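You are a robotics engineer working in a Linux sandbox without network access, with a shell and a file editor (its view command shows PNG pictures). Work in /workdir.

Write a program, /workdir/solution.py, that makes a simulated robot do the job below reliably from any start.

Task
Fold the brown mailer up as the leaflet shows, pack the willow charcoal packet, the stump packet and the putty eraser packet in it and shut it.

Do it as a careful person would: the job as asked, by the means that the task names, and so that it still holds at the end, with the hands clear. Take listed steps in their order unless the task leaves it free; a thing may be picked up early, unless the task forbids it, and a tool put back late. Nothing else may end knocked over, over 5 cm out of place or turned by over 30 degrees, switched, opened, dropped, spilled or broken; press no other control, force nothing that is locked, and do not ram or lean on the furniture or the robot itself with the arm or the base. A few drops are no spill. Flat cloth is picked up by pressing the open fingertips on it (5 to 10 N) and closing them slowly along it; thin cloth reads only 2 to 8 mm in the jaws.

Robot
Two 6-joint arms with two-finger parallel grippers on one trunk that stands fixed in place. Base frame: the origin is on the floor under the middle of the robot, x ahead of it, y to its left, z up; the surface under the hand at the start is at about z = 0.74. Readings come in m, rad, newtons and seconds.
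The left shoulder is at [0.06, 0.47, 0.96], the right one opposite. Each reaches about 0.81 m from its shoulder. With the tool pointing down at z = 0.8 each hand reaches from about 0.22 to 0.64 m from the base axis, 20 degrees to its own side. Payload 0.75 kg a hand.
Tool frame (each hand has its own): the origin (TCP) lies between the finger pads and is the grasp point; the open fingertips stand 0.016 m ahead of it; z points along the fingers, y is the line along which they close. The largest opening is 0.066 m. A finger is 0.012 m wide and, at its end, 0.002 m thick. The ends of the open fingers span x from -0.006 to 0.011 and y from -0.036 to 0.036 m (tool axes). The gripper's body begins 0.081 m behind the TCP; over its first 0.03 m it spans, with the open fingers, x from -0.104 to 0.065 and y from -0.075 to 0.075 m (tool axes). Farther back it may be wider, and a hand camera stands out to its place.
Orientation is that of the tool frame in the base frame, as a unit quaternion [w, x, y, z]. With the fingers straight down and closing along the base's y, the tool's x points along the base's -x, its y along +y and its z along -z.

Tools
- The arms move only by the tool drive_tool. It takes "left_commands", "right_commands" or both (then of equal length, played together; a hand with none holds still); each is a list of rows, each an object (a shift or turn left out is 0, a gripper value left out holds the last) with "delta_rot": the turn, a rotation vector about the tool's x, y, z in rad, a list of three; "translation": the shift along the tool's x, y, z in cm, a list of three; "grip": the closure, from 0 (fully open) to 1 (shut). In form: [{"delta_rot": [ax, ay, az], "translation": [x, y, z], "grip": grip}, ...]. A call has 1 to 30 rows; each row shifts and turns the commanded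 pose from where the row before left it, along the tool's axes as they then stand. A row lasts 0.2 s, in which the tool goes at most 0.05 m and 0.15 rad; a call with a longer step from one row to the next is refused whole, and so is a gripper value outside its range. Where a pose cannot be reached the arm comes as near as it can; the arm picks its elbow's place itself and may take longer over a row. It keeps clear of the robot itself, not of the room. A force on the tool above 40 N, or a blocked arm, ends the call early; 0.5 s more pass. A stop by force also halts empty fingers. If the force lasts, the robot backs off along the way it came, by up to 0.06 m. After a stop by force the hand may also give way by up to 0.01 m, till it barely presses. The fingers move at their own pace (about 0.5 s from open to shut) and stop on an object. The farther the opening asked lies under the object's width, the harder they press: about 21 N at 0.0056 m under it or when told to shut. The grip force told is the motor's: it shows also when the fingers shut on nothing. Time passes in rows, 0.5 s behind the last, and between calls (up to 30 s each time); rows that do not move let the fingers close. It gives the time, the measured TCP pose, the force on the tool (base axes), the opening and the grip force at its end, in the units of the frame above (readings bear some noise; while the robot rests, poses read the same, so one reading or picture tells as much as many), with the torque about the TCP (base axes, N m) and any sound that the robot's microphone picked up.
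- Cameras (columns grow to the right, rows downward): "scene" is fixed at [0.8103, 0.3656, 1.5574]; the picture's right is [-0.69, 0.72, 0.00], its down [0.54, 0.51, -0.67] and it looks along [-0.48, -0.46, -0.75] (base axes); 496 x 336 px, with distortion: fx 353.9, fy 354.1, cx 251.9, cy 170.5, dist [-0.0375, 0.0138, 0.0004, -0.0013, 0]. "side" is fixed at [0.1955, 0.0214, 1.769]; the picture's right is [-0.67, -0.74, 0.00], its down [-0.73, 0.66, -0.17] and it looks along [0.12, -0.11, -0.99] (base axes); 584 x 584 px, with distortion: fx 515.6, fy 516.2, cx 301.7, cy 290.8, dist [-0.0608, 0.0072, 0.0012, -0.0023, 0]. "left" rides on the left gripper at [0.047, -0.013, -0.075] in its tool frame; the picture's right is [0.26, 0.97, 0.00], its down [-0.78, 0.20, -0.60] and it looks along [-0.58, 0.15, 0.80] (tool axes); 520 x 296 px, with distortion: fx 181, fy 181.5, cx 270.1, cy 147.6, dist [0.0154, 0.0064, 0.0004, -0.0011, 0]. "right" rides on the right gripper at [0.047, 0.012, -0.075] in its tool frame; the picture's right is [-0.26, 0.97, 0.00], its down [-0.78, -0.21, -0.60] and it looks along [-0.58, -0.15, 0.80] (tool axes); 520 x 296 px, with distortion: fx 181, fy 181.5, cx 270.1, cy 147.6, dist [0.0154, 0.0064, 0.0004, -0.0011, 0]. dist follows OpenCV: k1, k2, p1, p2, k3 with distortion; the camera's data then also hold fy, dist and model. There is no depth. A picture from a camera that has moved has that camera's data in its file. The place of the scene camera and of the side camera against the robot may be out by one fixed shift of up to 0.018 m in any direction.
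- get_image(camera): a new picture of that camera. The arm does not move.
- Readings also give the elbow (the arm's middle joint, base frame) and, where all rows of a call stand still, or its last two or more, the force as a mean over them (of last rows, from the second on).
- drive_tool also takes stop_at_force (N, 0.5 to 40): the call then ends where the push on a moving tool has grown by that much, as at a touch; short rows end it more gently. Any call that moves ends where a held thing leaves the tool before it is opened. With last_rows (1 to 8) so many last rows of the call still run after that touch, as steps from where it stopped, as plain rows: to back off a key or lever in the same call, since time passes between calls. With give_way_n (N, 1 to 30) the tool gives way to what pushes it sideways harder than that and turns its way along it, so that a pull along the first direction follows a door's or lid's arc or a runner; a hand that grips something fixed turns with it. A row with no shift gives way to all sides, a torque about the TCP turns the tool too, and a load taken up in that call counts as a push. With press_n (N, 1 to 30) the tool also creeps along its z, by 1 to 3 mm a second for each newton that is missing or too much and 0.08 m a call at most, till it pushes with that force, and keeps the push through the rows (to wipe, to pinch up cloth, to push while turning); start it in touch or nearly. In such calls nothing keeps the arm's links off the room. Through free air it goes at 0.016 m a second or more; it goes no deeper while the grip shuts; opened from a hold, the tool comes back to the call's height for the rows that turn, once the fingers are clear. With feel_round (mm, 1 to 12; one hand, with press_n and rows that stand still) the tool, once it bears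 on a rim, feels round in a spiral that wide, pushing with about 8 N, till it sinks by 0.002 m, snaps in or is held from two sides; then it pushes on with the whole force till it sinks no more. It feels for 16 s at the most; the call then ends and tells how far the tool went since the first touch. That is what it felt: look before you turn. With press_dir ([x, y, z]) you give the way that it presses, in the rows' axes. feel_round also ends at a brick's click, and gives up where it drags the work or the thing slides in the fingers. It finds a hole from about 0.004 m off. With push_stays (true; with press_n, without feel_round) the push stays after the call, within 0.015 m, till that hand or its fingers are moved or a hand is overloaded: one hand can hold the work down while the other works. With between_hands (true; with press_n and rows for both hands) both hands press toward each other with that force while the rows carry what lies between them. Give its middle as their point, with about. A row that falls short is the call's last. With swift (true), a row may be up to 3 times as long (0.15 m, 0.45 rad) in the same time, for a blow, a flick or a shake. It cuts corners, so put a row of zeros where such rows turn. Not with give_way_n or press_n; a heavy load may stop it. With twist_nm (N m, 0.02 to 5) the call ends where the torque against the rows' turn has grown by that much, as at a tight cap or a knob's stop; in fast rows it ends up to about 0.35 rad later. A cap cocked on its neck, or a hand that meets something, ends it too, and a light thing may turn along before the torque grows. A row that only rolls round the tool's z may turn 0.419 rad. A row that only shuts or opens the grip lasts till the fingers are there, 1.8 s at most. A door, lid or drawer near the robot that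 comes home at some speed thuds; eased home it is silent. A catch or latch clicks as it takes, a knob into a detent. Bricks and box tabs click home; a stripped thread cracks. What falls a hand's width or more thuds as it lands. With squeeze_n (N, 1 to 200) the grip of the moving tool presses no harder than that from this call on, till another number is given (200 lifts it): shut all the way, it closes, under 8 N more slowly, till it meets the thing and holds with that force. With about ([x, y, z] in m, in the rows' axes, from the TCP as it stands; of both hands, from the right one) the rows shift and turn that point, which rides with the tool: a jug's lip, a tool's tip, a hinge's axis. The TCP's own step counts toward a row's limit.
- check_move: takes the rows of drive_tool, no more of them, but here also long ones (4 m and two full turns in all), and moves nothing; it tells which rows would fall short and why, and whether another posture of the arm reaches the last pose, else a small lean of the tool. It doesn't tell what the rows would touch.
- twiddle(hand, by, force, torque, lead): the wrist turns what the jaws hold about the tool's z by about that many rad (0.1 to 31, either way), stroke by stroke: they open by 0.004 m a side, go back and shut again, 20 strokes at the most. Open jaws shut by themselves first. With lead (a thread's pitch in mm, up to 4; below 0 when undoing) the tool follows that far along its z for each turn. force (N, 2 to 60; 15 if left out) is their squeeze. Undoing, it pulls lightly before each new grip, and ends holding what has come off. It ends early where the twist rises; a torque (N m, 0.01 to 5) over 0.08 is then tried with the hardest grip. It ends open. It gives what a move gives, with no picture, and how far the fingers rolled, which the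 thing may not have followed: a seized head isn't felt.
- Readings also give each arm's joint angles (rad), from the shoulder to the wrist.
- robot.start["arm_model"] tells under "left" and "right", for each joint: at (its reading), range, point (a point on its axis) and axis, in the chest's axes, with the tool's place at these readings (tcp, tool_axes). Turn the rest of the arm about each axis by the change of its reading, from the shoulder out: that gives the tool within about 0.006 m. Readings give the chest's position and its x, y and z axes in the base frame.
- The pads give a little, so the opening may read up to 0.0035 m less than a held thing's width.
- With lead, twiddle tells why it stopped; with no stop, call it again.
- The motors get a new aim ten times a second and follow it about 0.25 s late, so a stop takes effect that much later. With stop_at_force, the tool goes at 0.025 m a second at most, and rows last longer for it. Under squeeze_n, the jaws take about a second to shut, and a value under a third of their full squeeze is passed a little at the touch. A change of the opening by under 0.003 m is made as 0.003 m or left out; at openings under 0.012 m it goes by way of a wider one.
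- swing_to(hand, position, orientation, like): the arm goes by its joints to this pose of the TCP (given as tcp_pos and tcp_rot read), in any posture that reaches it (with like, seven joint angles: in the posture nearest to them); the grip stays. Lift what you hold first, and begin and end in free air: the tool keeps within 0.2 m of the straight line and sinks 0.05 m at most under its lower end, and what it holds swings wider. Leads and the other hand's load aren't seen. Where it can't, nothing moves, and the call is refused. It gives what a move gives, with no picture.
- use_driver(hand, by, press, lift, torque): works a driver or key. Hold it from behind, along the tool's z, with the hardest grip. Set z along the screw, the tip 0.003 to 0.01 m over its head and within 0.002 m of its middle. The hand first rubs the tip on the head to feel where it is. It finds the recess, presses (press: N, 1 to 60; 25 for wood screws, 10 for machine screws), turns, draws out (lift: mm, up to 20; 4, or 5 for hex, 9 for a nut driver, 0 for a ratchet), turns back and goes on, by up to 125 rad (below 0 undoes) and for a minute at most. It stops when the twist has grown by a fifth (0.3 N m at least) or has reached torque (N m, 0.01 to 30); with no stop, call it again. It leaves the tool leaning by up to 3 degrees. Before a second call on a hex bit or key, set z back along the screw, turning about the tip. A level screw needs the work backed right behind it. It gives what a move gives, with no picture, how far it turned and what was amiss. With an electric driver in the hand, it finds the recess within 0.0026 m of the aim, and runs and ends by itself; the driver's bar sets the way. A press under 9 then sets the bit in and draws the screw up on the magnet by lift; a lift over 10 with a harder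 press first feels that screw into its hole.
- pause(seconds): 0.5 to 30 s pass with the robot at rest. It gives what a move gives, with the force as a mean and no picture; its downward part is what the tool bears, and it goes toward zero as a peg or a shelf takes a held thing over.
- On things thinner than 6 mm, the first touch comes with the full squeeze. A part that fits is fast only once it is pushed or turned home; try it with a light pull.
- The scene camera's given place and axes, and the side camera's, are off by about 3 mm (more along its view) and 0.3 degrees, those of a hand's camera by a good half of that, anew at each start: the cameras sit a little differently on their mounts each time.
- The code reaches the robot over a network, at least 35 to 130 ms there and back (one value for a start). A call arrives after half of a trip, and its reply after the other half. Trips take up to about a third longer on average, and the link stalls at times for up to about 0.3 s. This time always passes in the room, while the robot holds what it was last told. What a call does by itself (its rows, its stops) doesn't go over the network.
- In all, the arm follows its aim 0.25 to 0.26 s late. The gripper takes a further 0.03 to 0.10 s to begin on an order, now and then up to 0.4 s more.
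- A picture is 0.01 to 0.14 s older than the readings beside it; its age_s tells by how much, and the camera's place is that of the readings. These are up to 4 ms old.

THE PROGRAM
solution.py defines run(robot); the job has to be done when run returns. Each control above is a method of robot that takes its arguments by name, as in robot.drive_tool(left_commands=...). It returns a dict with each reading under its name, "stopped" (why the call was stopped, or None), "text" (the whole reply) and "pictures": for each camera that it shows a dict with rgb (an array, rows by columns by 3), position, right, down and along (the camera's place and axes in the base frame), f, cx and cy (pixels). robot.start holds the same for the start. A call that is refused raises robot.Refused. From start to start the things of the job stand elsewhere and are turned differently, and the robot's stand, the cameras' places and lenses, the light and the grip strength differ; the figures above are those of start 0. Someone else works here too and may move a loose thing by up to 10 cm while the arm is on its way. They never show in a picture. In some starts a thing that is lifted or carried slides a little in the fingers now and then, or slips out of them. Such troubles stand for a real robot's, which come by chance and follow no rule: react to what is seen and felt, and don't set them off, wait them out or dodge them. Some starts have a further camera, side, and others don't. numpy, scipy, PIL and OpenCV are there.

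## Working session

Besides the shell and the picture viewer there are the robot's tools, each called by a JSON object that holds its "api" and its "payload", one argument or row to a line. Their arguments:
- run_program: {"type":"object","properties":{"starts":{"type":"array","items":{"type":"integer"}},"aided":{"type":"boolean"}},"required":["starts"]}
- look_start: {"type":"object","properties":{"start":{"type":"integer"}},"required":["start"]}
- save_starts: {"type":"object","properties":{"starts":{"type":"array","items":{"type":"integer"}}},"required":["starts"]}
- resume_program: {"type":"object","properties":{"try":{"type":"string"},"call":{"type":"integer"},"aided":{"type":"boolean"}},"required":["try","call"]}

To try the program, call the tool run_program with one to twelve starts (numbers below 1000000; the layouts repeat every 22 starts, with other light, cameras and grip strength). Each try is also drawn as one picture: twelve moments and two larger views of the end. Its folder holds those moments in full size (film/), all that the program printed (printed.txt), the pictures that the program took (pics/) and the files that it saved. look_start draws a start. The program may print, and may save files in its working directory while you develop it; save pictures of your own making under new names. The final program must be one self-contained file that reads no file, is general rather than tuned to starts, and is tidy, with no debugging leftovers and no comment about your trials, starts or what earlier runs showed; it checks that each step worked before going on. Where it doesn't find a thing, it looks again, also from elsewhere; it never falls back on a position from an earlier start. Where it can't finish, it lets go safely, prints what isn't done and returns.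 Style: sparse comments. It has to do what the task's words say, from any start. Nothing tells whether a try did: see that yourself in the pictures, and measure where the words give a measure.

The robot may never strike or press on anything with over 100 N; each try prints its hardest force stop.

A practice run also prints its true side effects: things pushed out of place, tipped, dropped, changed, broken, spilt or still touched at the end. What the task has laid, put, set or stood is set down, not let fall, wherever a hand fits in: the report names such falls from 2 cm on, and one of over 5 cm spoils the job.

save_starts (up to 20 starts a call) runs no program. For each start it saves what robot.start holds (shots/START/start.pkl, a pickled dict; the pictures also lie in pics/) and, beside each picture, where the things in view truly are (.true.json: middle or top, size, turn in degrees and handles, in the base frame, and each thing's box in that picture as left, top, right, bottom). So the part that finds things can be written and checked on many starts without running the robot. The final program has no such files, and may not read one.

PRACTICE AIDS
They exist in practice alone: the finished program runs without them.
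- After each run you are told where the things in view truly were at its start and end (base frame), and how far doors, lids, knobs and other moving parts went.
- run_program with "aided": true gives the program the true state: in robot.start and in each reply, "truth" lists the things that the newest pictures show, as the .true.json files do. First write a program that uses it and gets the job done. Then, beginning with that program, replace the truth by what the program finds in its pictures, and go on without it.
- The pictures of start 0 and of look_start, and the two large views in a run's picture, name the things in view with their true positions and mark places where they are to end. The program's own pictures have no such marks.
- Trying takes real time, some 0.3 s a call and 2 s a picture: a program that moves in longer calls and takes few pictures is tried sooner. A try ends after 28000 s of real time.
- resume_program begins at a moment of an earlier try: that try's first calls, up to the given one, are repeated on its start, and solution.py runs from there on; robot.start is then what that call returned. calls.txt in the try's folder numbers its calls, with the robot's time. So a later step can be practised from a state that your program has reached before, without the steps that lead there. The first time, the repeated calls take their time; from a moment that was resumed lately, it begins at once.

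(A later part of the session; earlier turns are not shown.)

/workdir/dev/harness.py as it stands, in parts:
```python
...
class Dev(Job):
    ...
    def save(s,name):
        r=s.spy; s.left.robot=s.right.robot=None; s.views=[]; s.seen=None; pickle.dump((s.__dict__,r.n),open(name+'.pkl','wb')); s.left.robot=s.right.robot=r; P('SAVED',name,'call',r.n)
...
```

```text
truly, parts that move: brown mailer right inner wall turns from 90 (shut) to 0 (open) degrees: -0 at the start, -0 to 109.8 on the way, 85.4 at the end; brown mailer back wall turns from 90 (shut) to 0 (open) degrees: -0 at the start, -0 to 143 on the way, 91.2 at the end; brown mailer right back ear turns from 90 (shut) to 0 (open) degrees: 0 at the start, -10.5 to 148.8 on the way, 89.5 at the end; brown mailer right outer wall turns from 90 (shut) to 0 (open) degrees: -0 at the start, -1.8 to 90.4 on the way, 89.6 at the end; brown mailer right wall top turns from 90 (shut) to 0 (open) degrees: -0 at the start, -0.1 to 98.8 on the way, 94 at the end; brown mailer front wall turns from 90 (shut) to 0 (open) degrees: 0 at the start, 0 to 145.7 on the way, 89.2 at the end; brown mailer right front ear turns from 90 (shut) to 0 (open) degrees: -0 at the start, -21.2 to 154.5 on the way, 89.5 at the end; brown mailer lid turns from 90 (shut) to 0 (open) degrees: -0 at the start, -77.5 to 91.5 on the way, 91.4 at the end
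The mailer is folded, packed and shut.

start 85: the program ran to its end; ended at 1089 s after 472 calls; force stops 0; side effects: none; picture: runs/094_start85/film.png
truly, at the start (base frame, m): brown mailer middle [0.404, 0.131, 0.741], turned -77.0 degrees; willow charcoal packet middle [0.472, -0.282, 0.766], turned -104.0 degrees; brown mailer inside top [0.408, 0.132, 0.743], turned -77.0 degrees; stump packet middle [0.39, -0.261, 0.766], turned -104.0 degrees; putty eraser packet middle [0.308, -0.24, 0.766], turned -104.0 degrees; goods board middle [0.39, -0.261, 0.749], turned -104.0 degrees; brown mailer front wall middle [0.324, 0.112, 0.741], turned to 0.0 degrees (shut 90.0, open 0.0); brown mailer right front ear middle [0.349, 0.007, 0.741], turned to -0.0 degrees (shut 90.0, open 0.0); brown mailer right outer wall middle [0.431, 0.014, 0.741], turned to -0.0 degrees (shut 90.0, open 0.0); brown mailer left front ear middle [0.3, 0.217, 0.741], turned to -0.0 degrees (shut 90.0, open 0.0); brown mailer right wall top middle [0.439, -0.02, 0.741], turned to -0.0 degrees (shut 90.0, open 0.0); brown mailer right inner wall middle [0.447, -0.053, 0.741], turned to -0.0 degrees (shut 90.0, open 0.0); brown mailer left outer wall middle [0.377, 0.247, 0.741], turned to -0.0 degrees (shut 90.0, open 0.0); brown mailer back wall middle [0.485, 0.149, 0.741], turned to -0.0 degrees (shut 90.0, open 0.0); brown mailer right back ear middle [0.508, 0.044, 0.741], turned to 0.0 degrees (shut 90.0, open 0.0); brown mailer left wall top middle [0.369, 0.281, 0.741], turned to -0.0 degrees (shut 90.0, open 0.0)
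truly, at the end (base frame, m): brown mailer middle [0.382, 0.093, 0.741], turned -96.0 degrees; willow charcoal packet middle [0.377, 0.095, 0.751], turned -96.0 degrees; brown mailer inside top [0.386, 0.092, 0.743], turned -96.0 degrees; stump packet middle [0.377, 0.098, 0.767], turned -97.0 degrees; putty eraser packet middle [0.378, 0.099, 0.783], turned -97.0 degrees; goods board middle [0.39, -0.261, 0.749], turned -104.0 degrees; brown mailer left wall top middle [0.391, 0.177, 0.805], turned to 84.3 degrees (shut 90.0, open 0.0)
truly, parts that move: brown mailer front wall turns from 90 (shut) to 0 (open) degrees: 0 at the start, 0 to 145.2 on the way, 89.2 at the end; brown mailer right front ear turns from 90 (shut) to 0 (open) degrees: -0 at the start, -20 to 154 on the way, 89.5 at the end; brown mailer right outer wall turns from 90 (shut) to 0 (open) degrees: -0 at the start, -0 to 90.5 on the way, 89.6 at the end; brown mailer left front ear turns from 90 (shut) to 0 (open) degrees: -0 at the start, -21.1 to 157.7 on the way, 89.5 at the end; brown mailer right wall top turns from 90 (shut) to 0 (open) degrees: -0 at the start, -0 to 98.6 on the way, 89.9 at the end; brown mailer right inner wall turns from 90 (shut) to 0 (open) degrees: -0 at the start, -0 to 109.5 on the way, 89.5 at the end; brown mailer left outer wall turns from 90 (shut) to 0 (open) degrees: -0 at the start, -0 to 90.5 on the way, 89.6 at the end; brown mailer back wall turns from 90 (shut) to 0 (open) degrees: -0 at the start, -0 to 143.3 on the way, 91.2 at the end
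The mailer is folded, packed and shut.

start 86: the program ran to its end; ended at 1105 s after 471 calls; force stops 0; side effects: none; picture: runs/094_start86/film.png
truly, at the start (base frame, m): brown mailer middle [0.447, 0.238, 0.741], turned -78.0 degrees; willow charcoal packet middle [0.524, -0.23, 0.766], turned -148.0 degrees; brown mailer inside top [0.451, 0.238, 0.743], turned -78.0 degrees; stump packet middle [0.479, -0.158, 0.766], turned -148.0 degrees; putty eraser packet middle [0.434, -0.086, 0.766], turned -148.0 degrees; brown mailer right front ear middle [0.39, 0.115, 0.741], turned to -0.0 degrees (shut 90.0, open 0.0); brown mailer front wall middle [0.366, 0.22, 0.741], turned to 0.0 degrees (shut 90.0, open 0.0); goods board middle [0.479, -0.158, 0.749], turned -148.0 degrees; brown mailer right outer wall middle [0.473, 0.12, 0.741], turned to -0.0 degrees (shut 90.0, open 0.0); brown mailer right wall top middle [0.48, 0.086, 0.741], turned to -0.0 degrees (shut 90.0, open 0.0); brown mailer left front ear middle [0.345, 0.325, 0.741], turned to -0.0 degrees (shut 90.0, open 0.0); brown mailer right inner wall middle [0.487, 0.053, 0.741], turned to -0.0 degrees (shut 90.0, open 0.0); brown mailer right back ear middle [0.55, 0.15, 0.741], turned to 0.0 degrees (shut 90.0, open 0.0); brown mailer left outer wall middle [0.422, 0.355, 0.741], turned to -0.0 degrees (shut 90.0, open 0.0); brown mailer back wall middle [0.528, 0.255, 0.741], turned to -0.0 degrees (shut 90.0, open 0.0); brown mailer left wall top middle [0.414, 0.389, 0.741], turned to -0.0 degrees (shut 90.0, open 0.0)
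truly, at the end (base frame, m): brown mailer middle [0.389, 0.161, 0.741], turned -100.0 degrees; willow charcoal packet middle [0.383, 0.162, 0.751], turned -101.0 degrees; brown mailer inside top [0.393, 0.161, 0.743], turned -100.0 degrees; stump packet middle [0.38, 0.165, 0.767], turned -98.0 degrees; putty eraser packet middle [0.381, 0.164, 0.783], turned -100.0 degrees; brown mailer left wall top middle [0.403, 0.245, 0.804], turned to 91.5 degrees (shut 90.0, open 0.0); brown mailer left front ear middle [0.374, 0.25, 0.772], turned to 89.5 degrees (shut 90.0, open 0.0); brown mailer left outer wall middle [0.404, 0.248, 0.773], turned to 89.6 degrees (shut 90.0, open 0.0); brown mailer left inner wall middle [0.402, 0.241, 0.774], turned to 87.9 degrees (shut 90.0, open 0.0); brown mailer left lid wing middle [0.403, 0.237, 0.779], turned to 89.0 degrees (shut 90.0, open 0.0); brown mailer left back ear middle [0.431, 0.24, 0.771], turned to 89.5 degrees (shut 90.0, open 0.0)
truly, parts that move: brown mailer right front ear turns from 90 (shut) to 0 (open) degrees: -0 at the start, -20 to 154.5 on the way, 89.5 at the end; brown mailer front wall turns from 90 (shut) to 0 (open) degrees: 0 at the start, 0 to 145.2 on the way, 89.2 at the end; brown mailer right outer wall turns from 90 (shut) to 0 (open) degrees: -0 at the start, -0 to 90.5 on the way, 89.6 at the end; brown mailer right wall top turns from 90 (shut) to 0 (open) degrees: -0 at the start, -0 to 98.7 on the way, 93.8 at the end; brown mailer left front ear turns from 90 (shut) to 0 (open) degrees: -0 at the start, -21.5 to 155.2 on the way, 89.5 at the end; brown mailer right inner wall turns from 90 (shut) to 0 (open) degrees: -0 at the start, -0.1 to 109.4 on the way, 85.5 at the end; brown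 mailer right back ear turns from 90 (shut) to 0 (open) degrees: 0 at the start, -9.6 to 156.1 on the way, 89.5 at the end; brown mailer left outer wall turns from 90 (shut) to 0 (open) degrees: -0 at the start, -0 to 90.5 on the way, 89.6 at the end
The mailer is folded, packed and shut.

start 87: the program ran to its end; ended at 1063 s after 457 calls; force stops 0; side effects: none; picture: runs/094_start87/film.png
truly, at the start (base frame, m): brown mailer middle [0.397, 0.26, 0.741], turned -64.0 degrees; willow charcoal packet middle [0.356, -0.131, 0.766], turned 77.0 degrees; brown mailer inside top [0.401, 0.261, 0.743], turned -64.0 degrees; stump packet middle [0.439, -0.149, 0.766], turned 77.0 degrees; putty eraser packet middle [0.522, -0.168, 0.766], turned 77.0 degrees; brown mailer front wall middle [0.323, 0.223, 0.741], turned to 0.0 degrees (shut 90.0, open 0.0); brown mailer left front ear middle [0.277, 0.32, 0.741], turned to -0.0 degrees (shut 90.0, open 0.0); brown mailer left outer wall middle [0.344, 0.367, 0.741], turned to -0.0 degrees (shut 90.0, open 0.0); brown mailer right front ear middle [0.371, 0.127, 0.741], turned to -0.0 degrees (shut 90.0, open 0.0); brown mailer back wall middle [0.472, 0.296, 0.741], turned to -0.0 degrees (shut 90.0, open 0.0); brown mailer right outer wall middle [0.45, 0.152, 0.741], turned to -0.0 degrees (shut 90.0, open 0.0); brown mailer left wall top middle [0.329, 0.399, 0.741], turned to -0.0 degrees (shut 90.0, open 0.0); brown mailer left back ear middle [0.423, 0.392, 0.741], turned to 0.0 degrees (shut 90.0, open 0.0); brown mailer right wall top middle [0.465, 0.121, 0.741], turned to -0.0 degrees (shut 90.0, open 0.0); brown mailer left inner wall middle [0.314, 0.429, 0.741], turned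 to -0.0 degrees (shut 90.0, open 0.0); brown mailer right back ear middle [0.518, 0.199, 0.741], turned to 0.0 degrees (shut 90.0, open 0.0)
truly, at the end (base frame, m): brown mailer middle [0.36, 0.119, 0.741], turned -97.0 degrees; willow charcoal packet middle [0.355, 0.123, 0.751], turned 82.0 degrees; brown mailer inside top [0.364, 0.118, 0.743], turned -97.0 degrees; stump packet middle [0.357, 0.121, 0.767], turned 82.0 degrees; putty eraser packet middle [0.352, 0.12, 0.783], turned 82.0 degrees; brown mailer left wall top middle [0.37, 0.204, 0.805], turned to 82.9 degrees (shut 90.0, open 0.0); brown mailer left front ear middle [0.341, 0.207, 0.772], turned to 89.5 degrees (shut 90.0, open 0.0); brown mailer left outer wall middle [0.371, 0.207, 0.773], turned to 89.6 degrees (shut 90.0, open 0.0); brown mailer left inner wall middle [0.37, 0.2, 0.775], turned to 96.4 degrees (shut 90.0, open 0.0); brown mailer left lid wing middle [0.371, 0.196, 0.779], turned to 89.1 degrees (shut 90.0, open 0.0); brown mailer left back ear middle [0.398, 0.2, 0.771], turned to 89.5 degrees (shut 90.0, open 0.0)
truly, parts that move: brown mailer front wall turns from 90 (shut) to 0 (open) degrees: 0 at the start, 0 to 144.9 on the way, 89.2 at the end; brown mailer left front ear turns from 90 (shut) to 0 (open) degrees: -0 at the start, -21.4 to 151.8 on the way, 89.5 at the end; brown mailer left outer wall turns from 90 (shut) to 0 (open) degrees: -0 at the start, -0 to 90.5 on the way, 89.6 at the end; brown mailer right front ear turns from 90 (shut) to 0 (open) degrees: -0 at the start, -19 to 153.8 on the way, 89.5 at the end; brown mailer back wall turns from 90 (shut) to 0 (open) degrees: -0 at the start, -0.1 to 142 on the way, 91.2 at the end; brown mailer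 right outer wall turns from 90 (shut) to 0 (open) degrees: -0 at the start, -0 to 90.5 on the way, 89.6 at the end; brown mailer left wall top turns from 90 (shut) to 0 (open) degrees: -0 at the start, -0 to 98.5 on the way, 82.9 at the end; brown mailer left back ear turns from 90 (shut) to 0 (open) degrees: 0 at the start, -22.5 to 158.3 on the way, 89.5 at the end
The mailer is folded, packed and shut.

start 88: the program ran to its end; ended at 1123 s after 472 calls; force stops 0; side effects: none; picture: runs/094_start88/film.png
truly, at the start (base frame, m): brown mailer middle [0.308, 0.128, 0.741], turned -89.0 degrees; willow charcoal packet middle [0.371, -0.363, 0.766], turned -179.0 degrees; brown mailer inside top [0.312, 0.128, 0.743], turned -89.0 degrees; stump packet middle [0.37, -0.278, 0.766], turned -179.0 degrees; putty eraser packet middle [0.369, -0.193, 0.766], turned -179.0 degrees; brown mailer back wall middle [0.391, 0.13, 0.741], turned to -0.0 degrees (shut 90.0, open 0.0); goods board middle [0.37, -0.278, 0.749], turned -179.0 degrees; brown mailer right outer wall middle [0.311, 0.008, 0.741], turned to -0.0 degrees (shut 90.0, open 0.0); brown mailer right back ear middle [0.392, 0.022, 0.741], turned to 0.0 degrees (shut 90.0, open 0.0); brown mailer front wall middle [0.226, 0.126, 0.741], turned to 0.0 degrees (shut 90.0, open 0.0); brown mailer right wall top middle [0.311, -0.027, 0.741], turned to -0.0 degrees (shut 90.0, open 0.0); brown mailer right front ear middle [0.229, 0.019, 0.741], turned to -0.0 degrees (shut 90.0, open 0.0); brown mailer lid middle [0.473, 0.131, 0.741], turned to -0.0 degrees (shut 90.0, open 0.0); brown mailer left back ear middle [0.388, 0.237, 0.741], turned to 0.0 degrees (shut 90.0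, open 0.0); brown mailer right lid wing middle [0.475, 0.031, 0.741], turned to 0.0 degrees (shut 90.0, open 0.0); brown mailer right inner wall middle [0.312, -0.061, 0.741], turned to -0.0 degrees (shut 90.0, open 0.0)
truly, at the end (base frame, m): brown mailer middle [0.378, 0.108, 0.741], turned -101.0 degrees; willow charcoal packet middle [0.37, 0.115, 0.751], turned 78.0 degrees; stump packet middle [0.372, 0.113, 0.767], turned 77.0 degrees; putty eraser packet middle [0.371, 0.118, 0.783], turned -103.0 degrees; goods board middle [0.37, -0.278, 0.749], turned -179.0 degrees; brown mailer left wall top middle [0.394, 0.191, 0.804], turned to 92.1 degrees (shut 90.0, open 0.0)
truly, parts that move: brown mailer back wall turns from 90 (shut) to 0 (open) degrees: -0 at the start, -0 to 142 on the way, 91.2 at the end; brown mailer right outer wall turns from 90 (shut) to 0 (open) degrees: -0 at the start, -0 to 90.5 on the way, 89.6 at the end; brown mailer right back ear turns from 90 (shut) to 0 (open) degrees: 0 at the start, -9.1 to 164.2 on the way, 89.5 at the end; brown mailer front wall turns from 90 (shut) to 0 (open) degrees: 0 at the start, 0 to 144.1 on the way, 89.2 at the end; brown mailer right wall top turns from 90 (shut) to 0 (open) degrees: -0 at the start, -0 to 98.5 on the way, 87.9 at the end; brown mailer right front ear turns from 90 (shut) to 0 (open) degrees: -0 at the start, -17 to 154.5 on the way, 89.4 at the end; brown mailer lid turns from 90 (shut) to 0 (open) degrees: -0 at the start, -77.8 to 91.5 on the way, 91.5 at the end; brown mailer left back ear turns from 90 (shut) to 0 (open) degrees: 0 at the start, -22.9 to 152.7 on the way, 89.5 at the end
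The mailer is folded, packed and shut.

start 89: the program ran to its end; ended at 1119 s after 475 calls; force stops 0; side effects: none; picture: runs/094_start89/film.png
truly, at the start (base frame, m): brown mailer middle [0.321, 0.181, 0.741], turned -93.0 degrees; willow charcoal packet middle [0.428, -0.164, 0.766], turned 99.0 degrees; brown mailer inside top [0.325, 0.181, 0.743], turned -93.0 degrees; stump packet middle [0.512, -0.15, 0.766], turned 99.0 degrees; putty eraser packet middle [0.595, -0.136, 0.766], turned 99.0 degrees; brown mailer back wall middle [0.404, 0.177, 0.741], turned to -0.0 degrees (shut 90.0, open 0.0); brown mailer left back ear middle [0.407, 0.285, 0.741], turned to 0.0 degrees (shut 90.0, open 0.0); brown mailer lid middle [0.485, 0.173, 0.741], turned to -0.0 degrees (shut 90.0, open 0.0); brown mailer left lid wing middle [0.49, 0.273, 0.741], turned to 0.0 degrees (shut 90.0, open 0.0); brown mailer left outer wall middle [0.326, 0.301, 0.741], turned to -0.0 degrees (shut 90.0, open 0.0); brown mailer right back ear middle [0.397, 0.07, 0.741], turned to 0.0 degrees (shut 90.0, open 0.0); brown mailer left wall top middle [0.328, 0.336, 0.741], turned to -0.0 degrees (shut 90.0, open 0.0); brown mailer right inner wall middle [0.312, -0.008, 0.741], turned to -0.0 degrees (shut 90.0, open 0.0); brown mailer right lid wing middle [0.48, 0.073, 0.741], turned to 0.0 degrees (shut 90.0, open 0.0); brown mailer front wall middle [0.238, 0.185, 0.741], turned to 0.0 degrees (shut 90.0, open 0.0); brown mailer tuck flap middle [0.563, 0.17, 0.741], turned to -0.0 degrees (shut 90.0, open 0.0)
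truly, at the end (base frame, m): brown mailer middle [0.386, 0.096, 0.741], turned -101.0 degrees; willow charcoal packet middle [0.381, 0.104, 0.751], turned 79.0 degrees; brown mailer inside top [0.39, 0.096, 0.743], turned -101.0 degrees; stump packet middle [0.382, 0.099, 0.767], turned 78.0 degrees; putty eraser packet middle [0.379, 0.101, 0.783], turned 79.0 degrees; brown mailer left wall top middle [0.403, 0.18, 0.804], turned to 92.1 degrees (shut 90.0, open 0.0); brown mailer left front ear middle [0.374, 0.186, 0.772], turned to 89.5 degrees (shut 90.0, open 0.0)
truly, parts that move: brown mailer back wall turns from 90 (shut) to 0 (open) degrees: -0 at the start, -0 to 143.2 on the way, 91.2 at the end; brown mailer left back ear turns from 90 (shut) to 0 (open) degrees: 0 at the start, -23.9 to 153.3 on the way, 89.5 at the end; brown mailer lid turns from 90 (shut) to 0 (open) degrees: -0 at the start, -75.6 to 91.5 on the way, 91.5 at the end; brown mailer left lid wing turns from 90 (shut) to 0 (open) degrees: 0 at the start, -0.1 to 148.4 on the way, 89 at the end; brown mailer left outer wall turns from 90 (shut) to 0 (open) degrees: -0 at the start, -0 to 90.5 on the way, 89.6 at the end; brown mailer right back ear turns from 90 (shut) to 0 (open) degrees: 0 at the start, -10.9 to 156 on the way, 89.5 at the end; brown mailer left wall top turns from 90 (shut) to 0 (open) degrees: -0 at the start, -0 to 98.8 on the way, 92.1 at the end; brown mailer right inner wall turns from 90 (shut) to 0 (open) degrees: -0 at the start, -0 to 109.7 on the way, 90.9 at the end
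The mailer is folded, packed and shut.
```

```bash
cd /workdir && cp solution.py old/solution_094.py; ls runs/094_start78 runs/094_start78/film; ls runs/094_start78/pics | tail -5; python3 -c "
from PIL import Image
import glob
for f in sorted(glob.glob('runs/094_start78/film/*'))+['runs/094_start78/film.png']: print(f,Image.open(f).size)"
```

```text
runs/094_start78:
calls.txt
film
film.png
pics
printed.txt
solution.py

runs/094_start78/film:
00_0s.png
01_42s.png
02_64s.png
03_112s.png
04_162s.png
05_210s.png
06_322s.png
07_426s.png
08_600s.png
09_855s.png
10_954s.png
11_1124s.png
501_left.png
505_left.json
505_left.png
517_left.json
517_left.png
runs/094_start78/film/00_0s.png (640, 400)
runs/094_start78/film/01_42s.png (640, 400)
runs/094_start78/film/02_64s.png (640, 400)
runs/094_start78/film/03_112s.png (640, 400)
runs/094_start78/film/04_162s.png (640, 400)
runs/094_start78/film/05_210s.png (640, 400)
runs/094_start78/film/06_322s.png (640, 400)
runs/094_start78/film/07_426s.png (640, 400)
runs/094_start78/film/08_600s.png (640, 400)
runs/094_start78/film/09_855s.png (640, 400)
runs/094_start78/film/10_954s.png (640, 400)
runs/094_start78/film/11_1124s.png (640, 400)
runs/094_start78/film.png (1280, 1000)
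```

View /workdir/runs/094_start79/film.png

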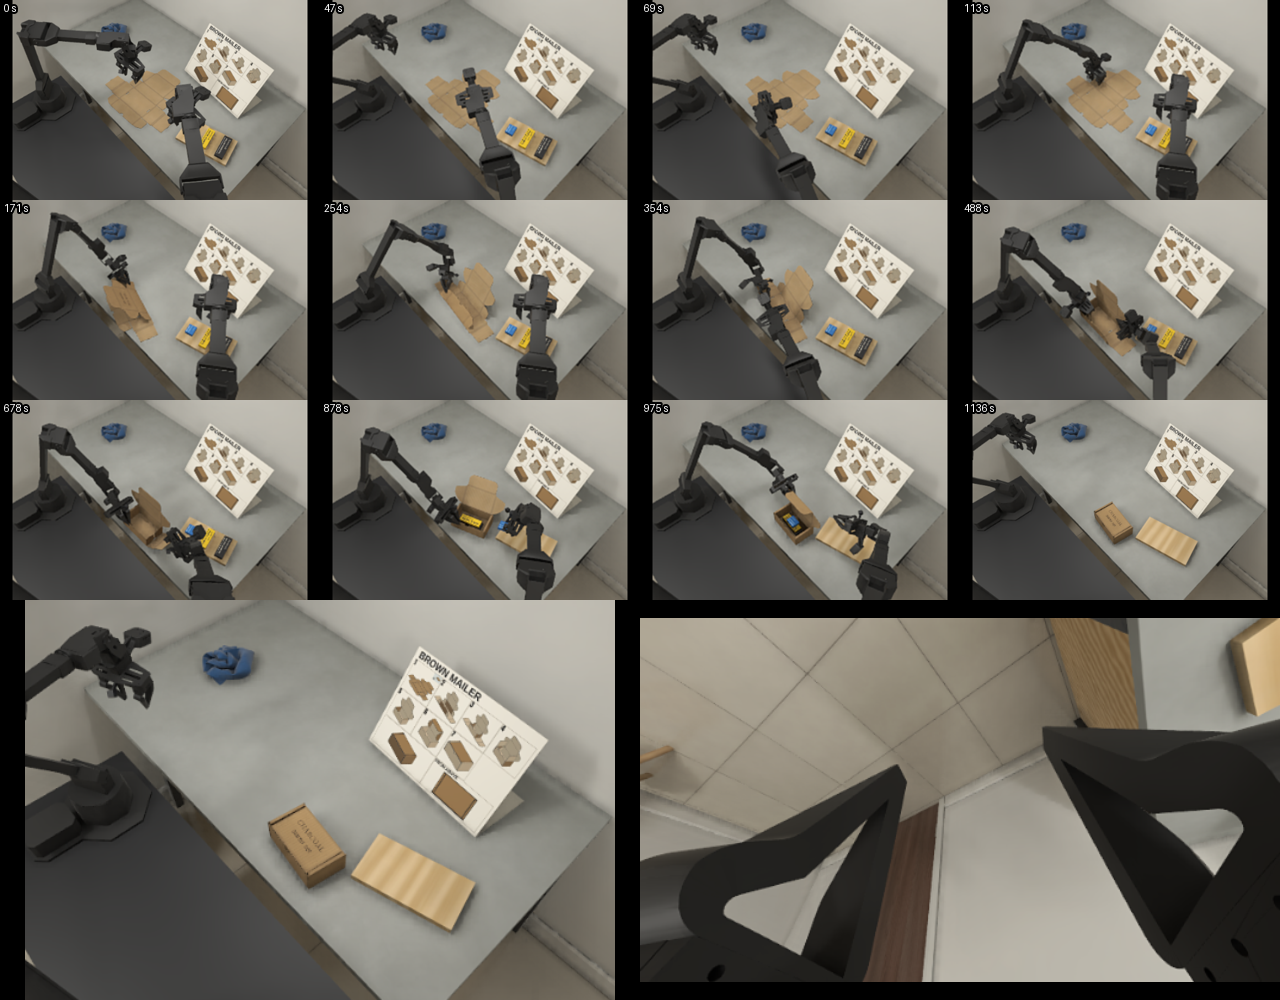

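```bash
cd /workdir && cat > dev/ends.py <<'E'
"last wrist picture of each try of a run, side by side: python3 dev/ends.py RUN OUT"
import sys,glob,re
from PIL import Image,ImageDraw
ds=sorted(glob.glob(f'/workdir/runs/{sys.argv[1]}_start*'),key=lambda d:int(d.split('start')[-1]))
W,H=400,230; im=Image.new('RGB',(W*4,H*((len(ds)+3)//4)))
for i,d in enumerate(ds):
    f=sorted(glob.glob(d+'/pics/*_left.png')+glob.glob(d+'/pics/*_right.png'),key=lambda f:int(re.findall(r'(\d+)_',f.split('/')[-1])[0]))[-1]
    a=Image.open(f).convert('RGB').crop((130,0,400,155)).resize((W,H),Image.LANCZOS); ImageDraw.Draw(a).text((4,4),d.split('start')[-1],fill=(255,0,0))
    im.paste(a,(W*(i%4),H*(i//4)))
im.save(sys.argv[2])
E
python3 dev/ends.py 094 v/ends.png; ls v | grep -i leaf; ls pics | head
```

```text
(no output)
```

View /workdir/v/ends.png

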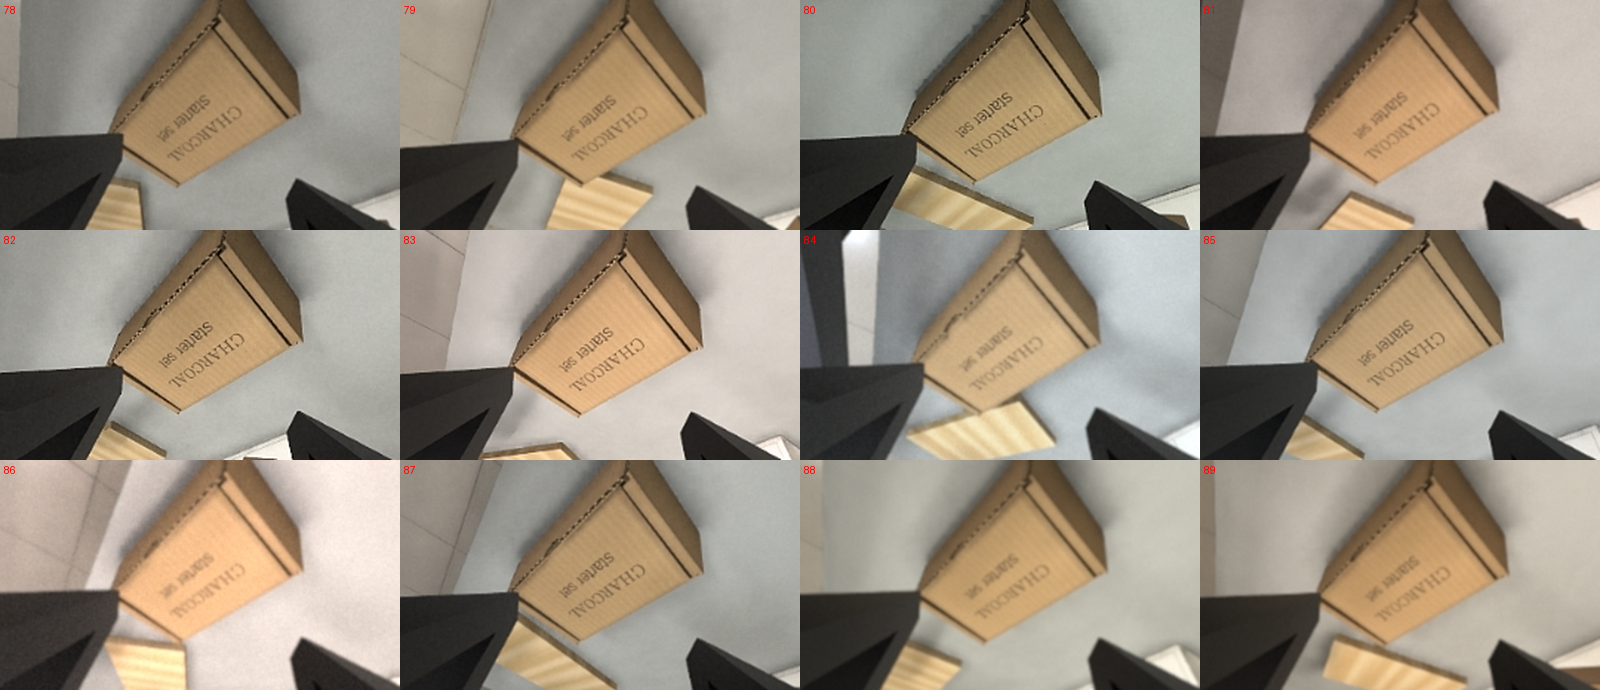

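```bash
cd /workdir && head -3 runs/094_start79/calls.txt | cut -c1-250; grep -c -i click runs/094_*/calls.txt; grep -h -B1 -A1 "pressed #" runs/089_*/log.txt runs/093_*/log.txt | grep -v "^--" | grep "pressed #\|open #\|click" | cut -c1-150 | head -70
```

```text
1 4.0 s drive_tool
2 5.8 s drive_tool
3 6.9 s pause
runs/094_start78/calls.txt:0
runs/094_start79/calls.txt:0
runs/094_start80/calls.txt:0
runs/094_start81/calls.txt:0
runs/094_start82/calls.txt:0
runs/094_start83/calls.txt:0
runs/094_start84/calls.txt:0
runs/094_start85/calls.txt:0
runs/094_start86/calls.txt:0
runs/094_start87/calls.txt:0
runs/094_start88/calls.txt:0
runs/094_start89/calls.txt:0
    open #216 [89.6 80.1 99.2] tab [80.77, 1.59] w 23.7 at [-5.5 86.2  9.9] f/b 88 90 tilt 0 
    pressed #220 [90.5 94.1 85.2] tab [80.7, -0.2] w 4.6 at [-2.9 84.3 68. ] f/b 90 90 tilt 0 
    open #303 [89.7 79.6 99.6] tab [-80.67, 1.63] w 24.0 at [ -3.2 -83.8   9.9] f/b 91 90 tilt 0 
    pressed #307 [90.5 86.9 92.4] tab [-80.68, 0.66] w 7.0 at [  0.1 -80.3  67.9] f/b 91 90 tilt 0 
    open #213 [89.6 79.5 99.7] tab [80.67, 1.66] w 23.6 at [-6.3 88.3 10.8] f/b 88 90 tilt 1 
    pressed #217 [90.4 86.6 92.7] tab [80.68, 0.71] w 6.2 at [-4.6 84.5 66.8] f/b 90 90 tilt 0 
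  call 304 ['heard: click']
    pressed #305 [90.5 94.  85.5] tab [-80.92, -0.19] w 5.0 at [  3.2 -82.6  68. ] f/b 91 90 tilt 0 
    open #207 [89.6 80.1 99.1] tab [80.66, 1.59] w 24.1 at [-4.8 86.6  8.3] f/b 88 90 tilt 0 
    pressed #211 [90.4 87.2 92.2] tab [80.79, 0.64] w 5.3 at [-2.6 82.3 66.8] f/b 90 90 tilt 0 
    open #297 [89.7 79.6 99.6] tab [-80.67, 1.63] w 23.8 at [ -3.7 -86.2  10.6] f/b 90 90 tilt 0 
    pressed #301 [90.5 89.4 89.9] tab [-80.68, 0.36] w 7.0 at [ -2.  -80.9  68.1] f/b 90 90 tilt 0 
    open #247 [89.6 79.7 99.5] tab [80.67, 1.63] w 24.5 at [-6.4 85.7  8.8] f/b 88 89 tilt 0 
    pressed #251 [90.5 93.9 85.5] tab [80.81, -0.18] w 6.2 at [-3.2 82.3 68.1] f/b 90 89 tilt 0 
    open #332 [89.7 79.9 99.4] tab [-80.78, 1.6] w 23.7 at [ -3.6 -86.4   6.6] f/b 90 90 tilt 0 
    pressed #336 [90.5 94.1 85.3] tab [-80.81, -0.2] w 4.9 at [  1.4 -82.6  66.2] f/b 90 90 tilt 0 
    open #277 [89.6 80.3 98.9] tab [80.66, 1.56] w 24.2 at [-7.5 87.5  7.9] f/b 88 90 tilt 0 
    pressed #281 [90.4 93.3 86. ] tab [80.69, -0.09] w 4.5 at [-5.4 84.4 65.2] f/b 90 90 tilt 0 
  call 365 ['heard: click']
    pressed #366 [90.5 89.8 89.5] tab [-80.68, 0.31] w 7.0 at [ -3.3 -81.4  69.5] f/b 91 90 tilt 0 
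    open #211 [89.6 79.7 99.6] tab [80.78, 1.63] w 23.7 at [-6.1 86.5  7.3] f/b 88 90 tilt 0 
    pressed #215 [90.4 94.2 85.1] tab [80.7, -0.2] w 4.8 at [-2.6 84.1 66.7] f/b 90 90 tilt 0 
    open #297 [89.7 80.  99.2] tab [-80.66, 1.59] w 24.1 at [ -4.5 -87.6   9.4] f/b 90 90 tilt 0 
    pressed #301 [90.5 88.5 90.8] tab [-80.68, 0.47] w 7.4 at [ -4.2 -81.6  68.7] f/b 90 90 tilt 0 
    open #207 [89.6 80.9 98.3] tab [80.64, 1.49] w 23.6 at [-6.3 86.8  7.2] f/b 88 90 tilt 0 
    pressed #211 [90.4 92.  87.3] tab [80.68, 0.06] w 6.5 at [-2.9 80.9 67.4] f/b 90 90 tilt 0 
  call 297 ['heard: click']
    pressed #298 [90.5 84.9 94.5] tab [-80.81, 0.9] w 6.2 at [ -0.1 -82.5  69.1] f/b 90 90 tilt 0 
    open #211 [89.6 79.7 99.5] tab [80.67, 1.63] w 23.6 at [-4.6 87.1 10.4] f/b 88 90 tilt 1 
    pressed #215 [90.5 94.2 85.1] tab [80.7, -0.21] w 3.6 at [-3.  85.3 67.5] f/b 90 90 tilt 0 
  call 305 ['heard: click']
    pressed #306 [90.5 91.6 87.7] tab [-80.68, 0.1] w 6.2 at [ -3.  -81.5  67.7] f/b 91 90 tilt 0 
    open #248 [89.6 80.  99.3] tab [80.77, 1.6] w 23.6 at [-5.3 86.7  7. ] f/b 88 89 tilt 0 
    pressed #252 [90.4 84.3 95. ] tab [80.7, 0.98] w 6.1 at [-2.8 83.5 65.4] f/b 90 89 tilt 0 
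  call 333 ['heard: click']
    pressed #334 [90.5 86.2 93.1] tab [-80.69, 0.74] w 6.5 at [  2.  -81.1  68.9] f/b 91 90 tilt 0 
    open #227 [89.6 79.9 99.4] tab [80.78, 1.61] w 24.3 at [-6.2 86.7  9. ] f/b 88 90 tilt 0 
    pressed #231 [90.4 94.  85.3] tab [80.7, -0.18] w 4.5 at [-2.4 83.3 66.3] f/b 90 90 tilt 0 
  call 310 ['heard: click']
    pressed #311 [90.5 94.  85.3] tab [-80.7, -0.19] w 6.3 at [ -0.1 -80.8  69.2] f/b 91 90 tilt 0 
    open #212 [89.6 80.  99.3] tab [80.77, 1.6] w 24.4 at [-5.7 85.6  9.7] f/b 88 89 tilt 1 
    pressed #216 [90.5 94.3 85.3] tab [81.04, -0.23] w 4.0 at [-5.  84.2 66.8] f/b 90 89 tilt 0 
  call 305 ['heard: click']
    pressed #306 [90.5 86.6 92.7] tab [-80.69, 0.69] w 7.9 at [  1.7 -82.   67.3] f/b 91 90 tilt 0 
    open #342 [75.7 40.2 49.1] tab [39.04, 85.13] w 49.3 at [ 3.5 83.5  8.2] f/b 87 90 tilt 0 
    pressed #346 [74.8  1.  57.6] tab [62.51, 115.29] w 39.8 at [ 1.1 76.7 57.9] f/b 87 89 tilt 8 
    open #239 [89.6 79.8 99.4] tab [80.67, 1.62] w 23.9 at [-5.4 86.1  9.3] f/b 88 90 tilt 0 
    pressed #243 [90.5 80.6 98.6] tab [80.65, 1.41] w 6.8 at [-4.4 82.5 66.3] f/b 90 90 tilt 0 
    open #315 [89.6 79.4 99.8] tab [80.68, 1.67] w 24.1 at [ 0.4 86.9 10.2] f/b 88 89 tilt 1 
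    pressed #319 [90.4 93.  86.4] tab [80.8, -0.06] w 4.8 at [ 0.1 83.5 67.3] f/b 90 89 tilt 0 
  call 415 ['heard: click']
    pressed #417 [90.5 94.  85.4] tab [-80.81, -0.19] w 5.2 at [  1.8 -82.6  68.3] f/b 91 90 tilt 0 
    open #254 [89.6 79.9 99.4] tab [80.78, 1.61] w 24.0 at [-6.8 86.8  9. ] f/b 88 90 tilt 0 
    pressed #258 [90.4 94.  85.3] tab [80.7, -0.18] w 5.0 at [-4.1 83.5 66.5] f/b 90 90 tilt 0 
  call 387 ['heard: click']
    pressed #388 [90.5 91.4 87.9] tab [-80.68, 0.12] w 6.6 at [  0.6 -81.3  67.6] f/b 91 90 tilt 0 
    open #279 [89.6 79.7 99.5] tab [80.67, 1.63] w 24.5 at [-6.  85.   8.9] f/b 88 89 tilt 0 
    pressed #283 [90.4 94.  85.3] tab [80.7, -0.18] w 5.9 at [-2.6 82.2 68.1] f/b 90 89 tilt 0 
  call 375 ['heard: click']
    pressed #376 [90.5 88.  91.3] tab [-80.68, 0.53] w 5.9 at [  0.6 -81.1  67.2] f/b 91 90 tilt 0 
    open #253 [89.6 80.7 98.6] tab [80.76, 1.51] w 24.1 at [-6.6 87.5  7.4] f/b 88 90 tilt 0 
    pressed #257 [90.5 94.1 85.3] tab [80.81, -0.2] w 3.8 at [-3.6 84.8 65.8] f/b 90 90 tilt 0 
  call 348 ['heard: click']
    pressed #350 [90.5 92.  87.3] tab [-80.68, 0.05] w 6.1 at [ -0.5 -81.9  68.2] f/b 91 90 tilt 0 
    open #249 [89.6 79.6 99.6] tab [80.67, 1.65] w 24.5 at [-3.6 87.9  8. ] f/b 88 90 tilt 0 
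    pressed #253 [90.5 89.8 89.6] tab [80.79, 0.31] w 6.2 at [-4.4 84.  67.8] f/b 90 90 tilt 0 
  call 341 ['heard: click']
    pressed #342 [90.5 94.  85.3] tab [-80.7, -0.19] w 6.5 at [ -1.1 -82.4  66.1] f/b 90 90 tilt 0 
    open #240 [89.6 79.9 99.4] tab [80.78, 1.61] w 24.1 at [-7.5 87.9  8. ] f/b 88 90 tilt 0 
    pressed #244 [90.4 94.1 85.3] tab [80.81, -0.19] w 4.3 at [-5.6 83.4 66.4] f/b 90 90 tilt 0 
```

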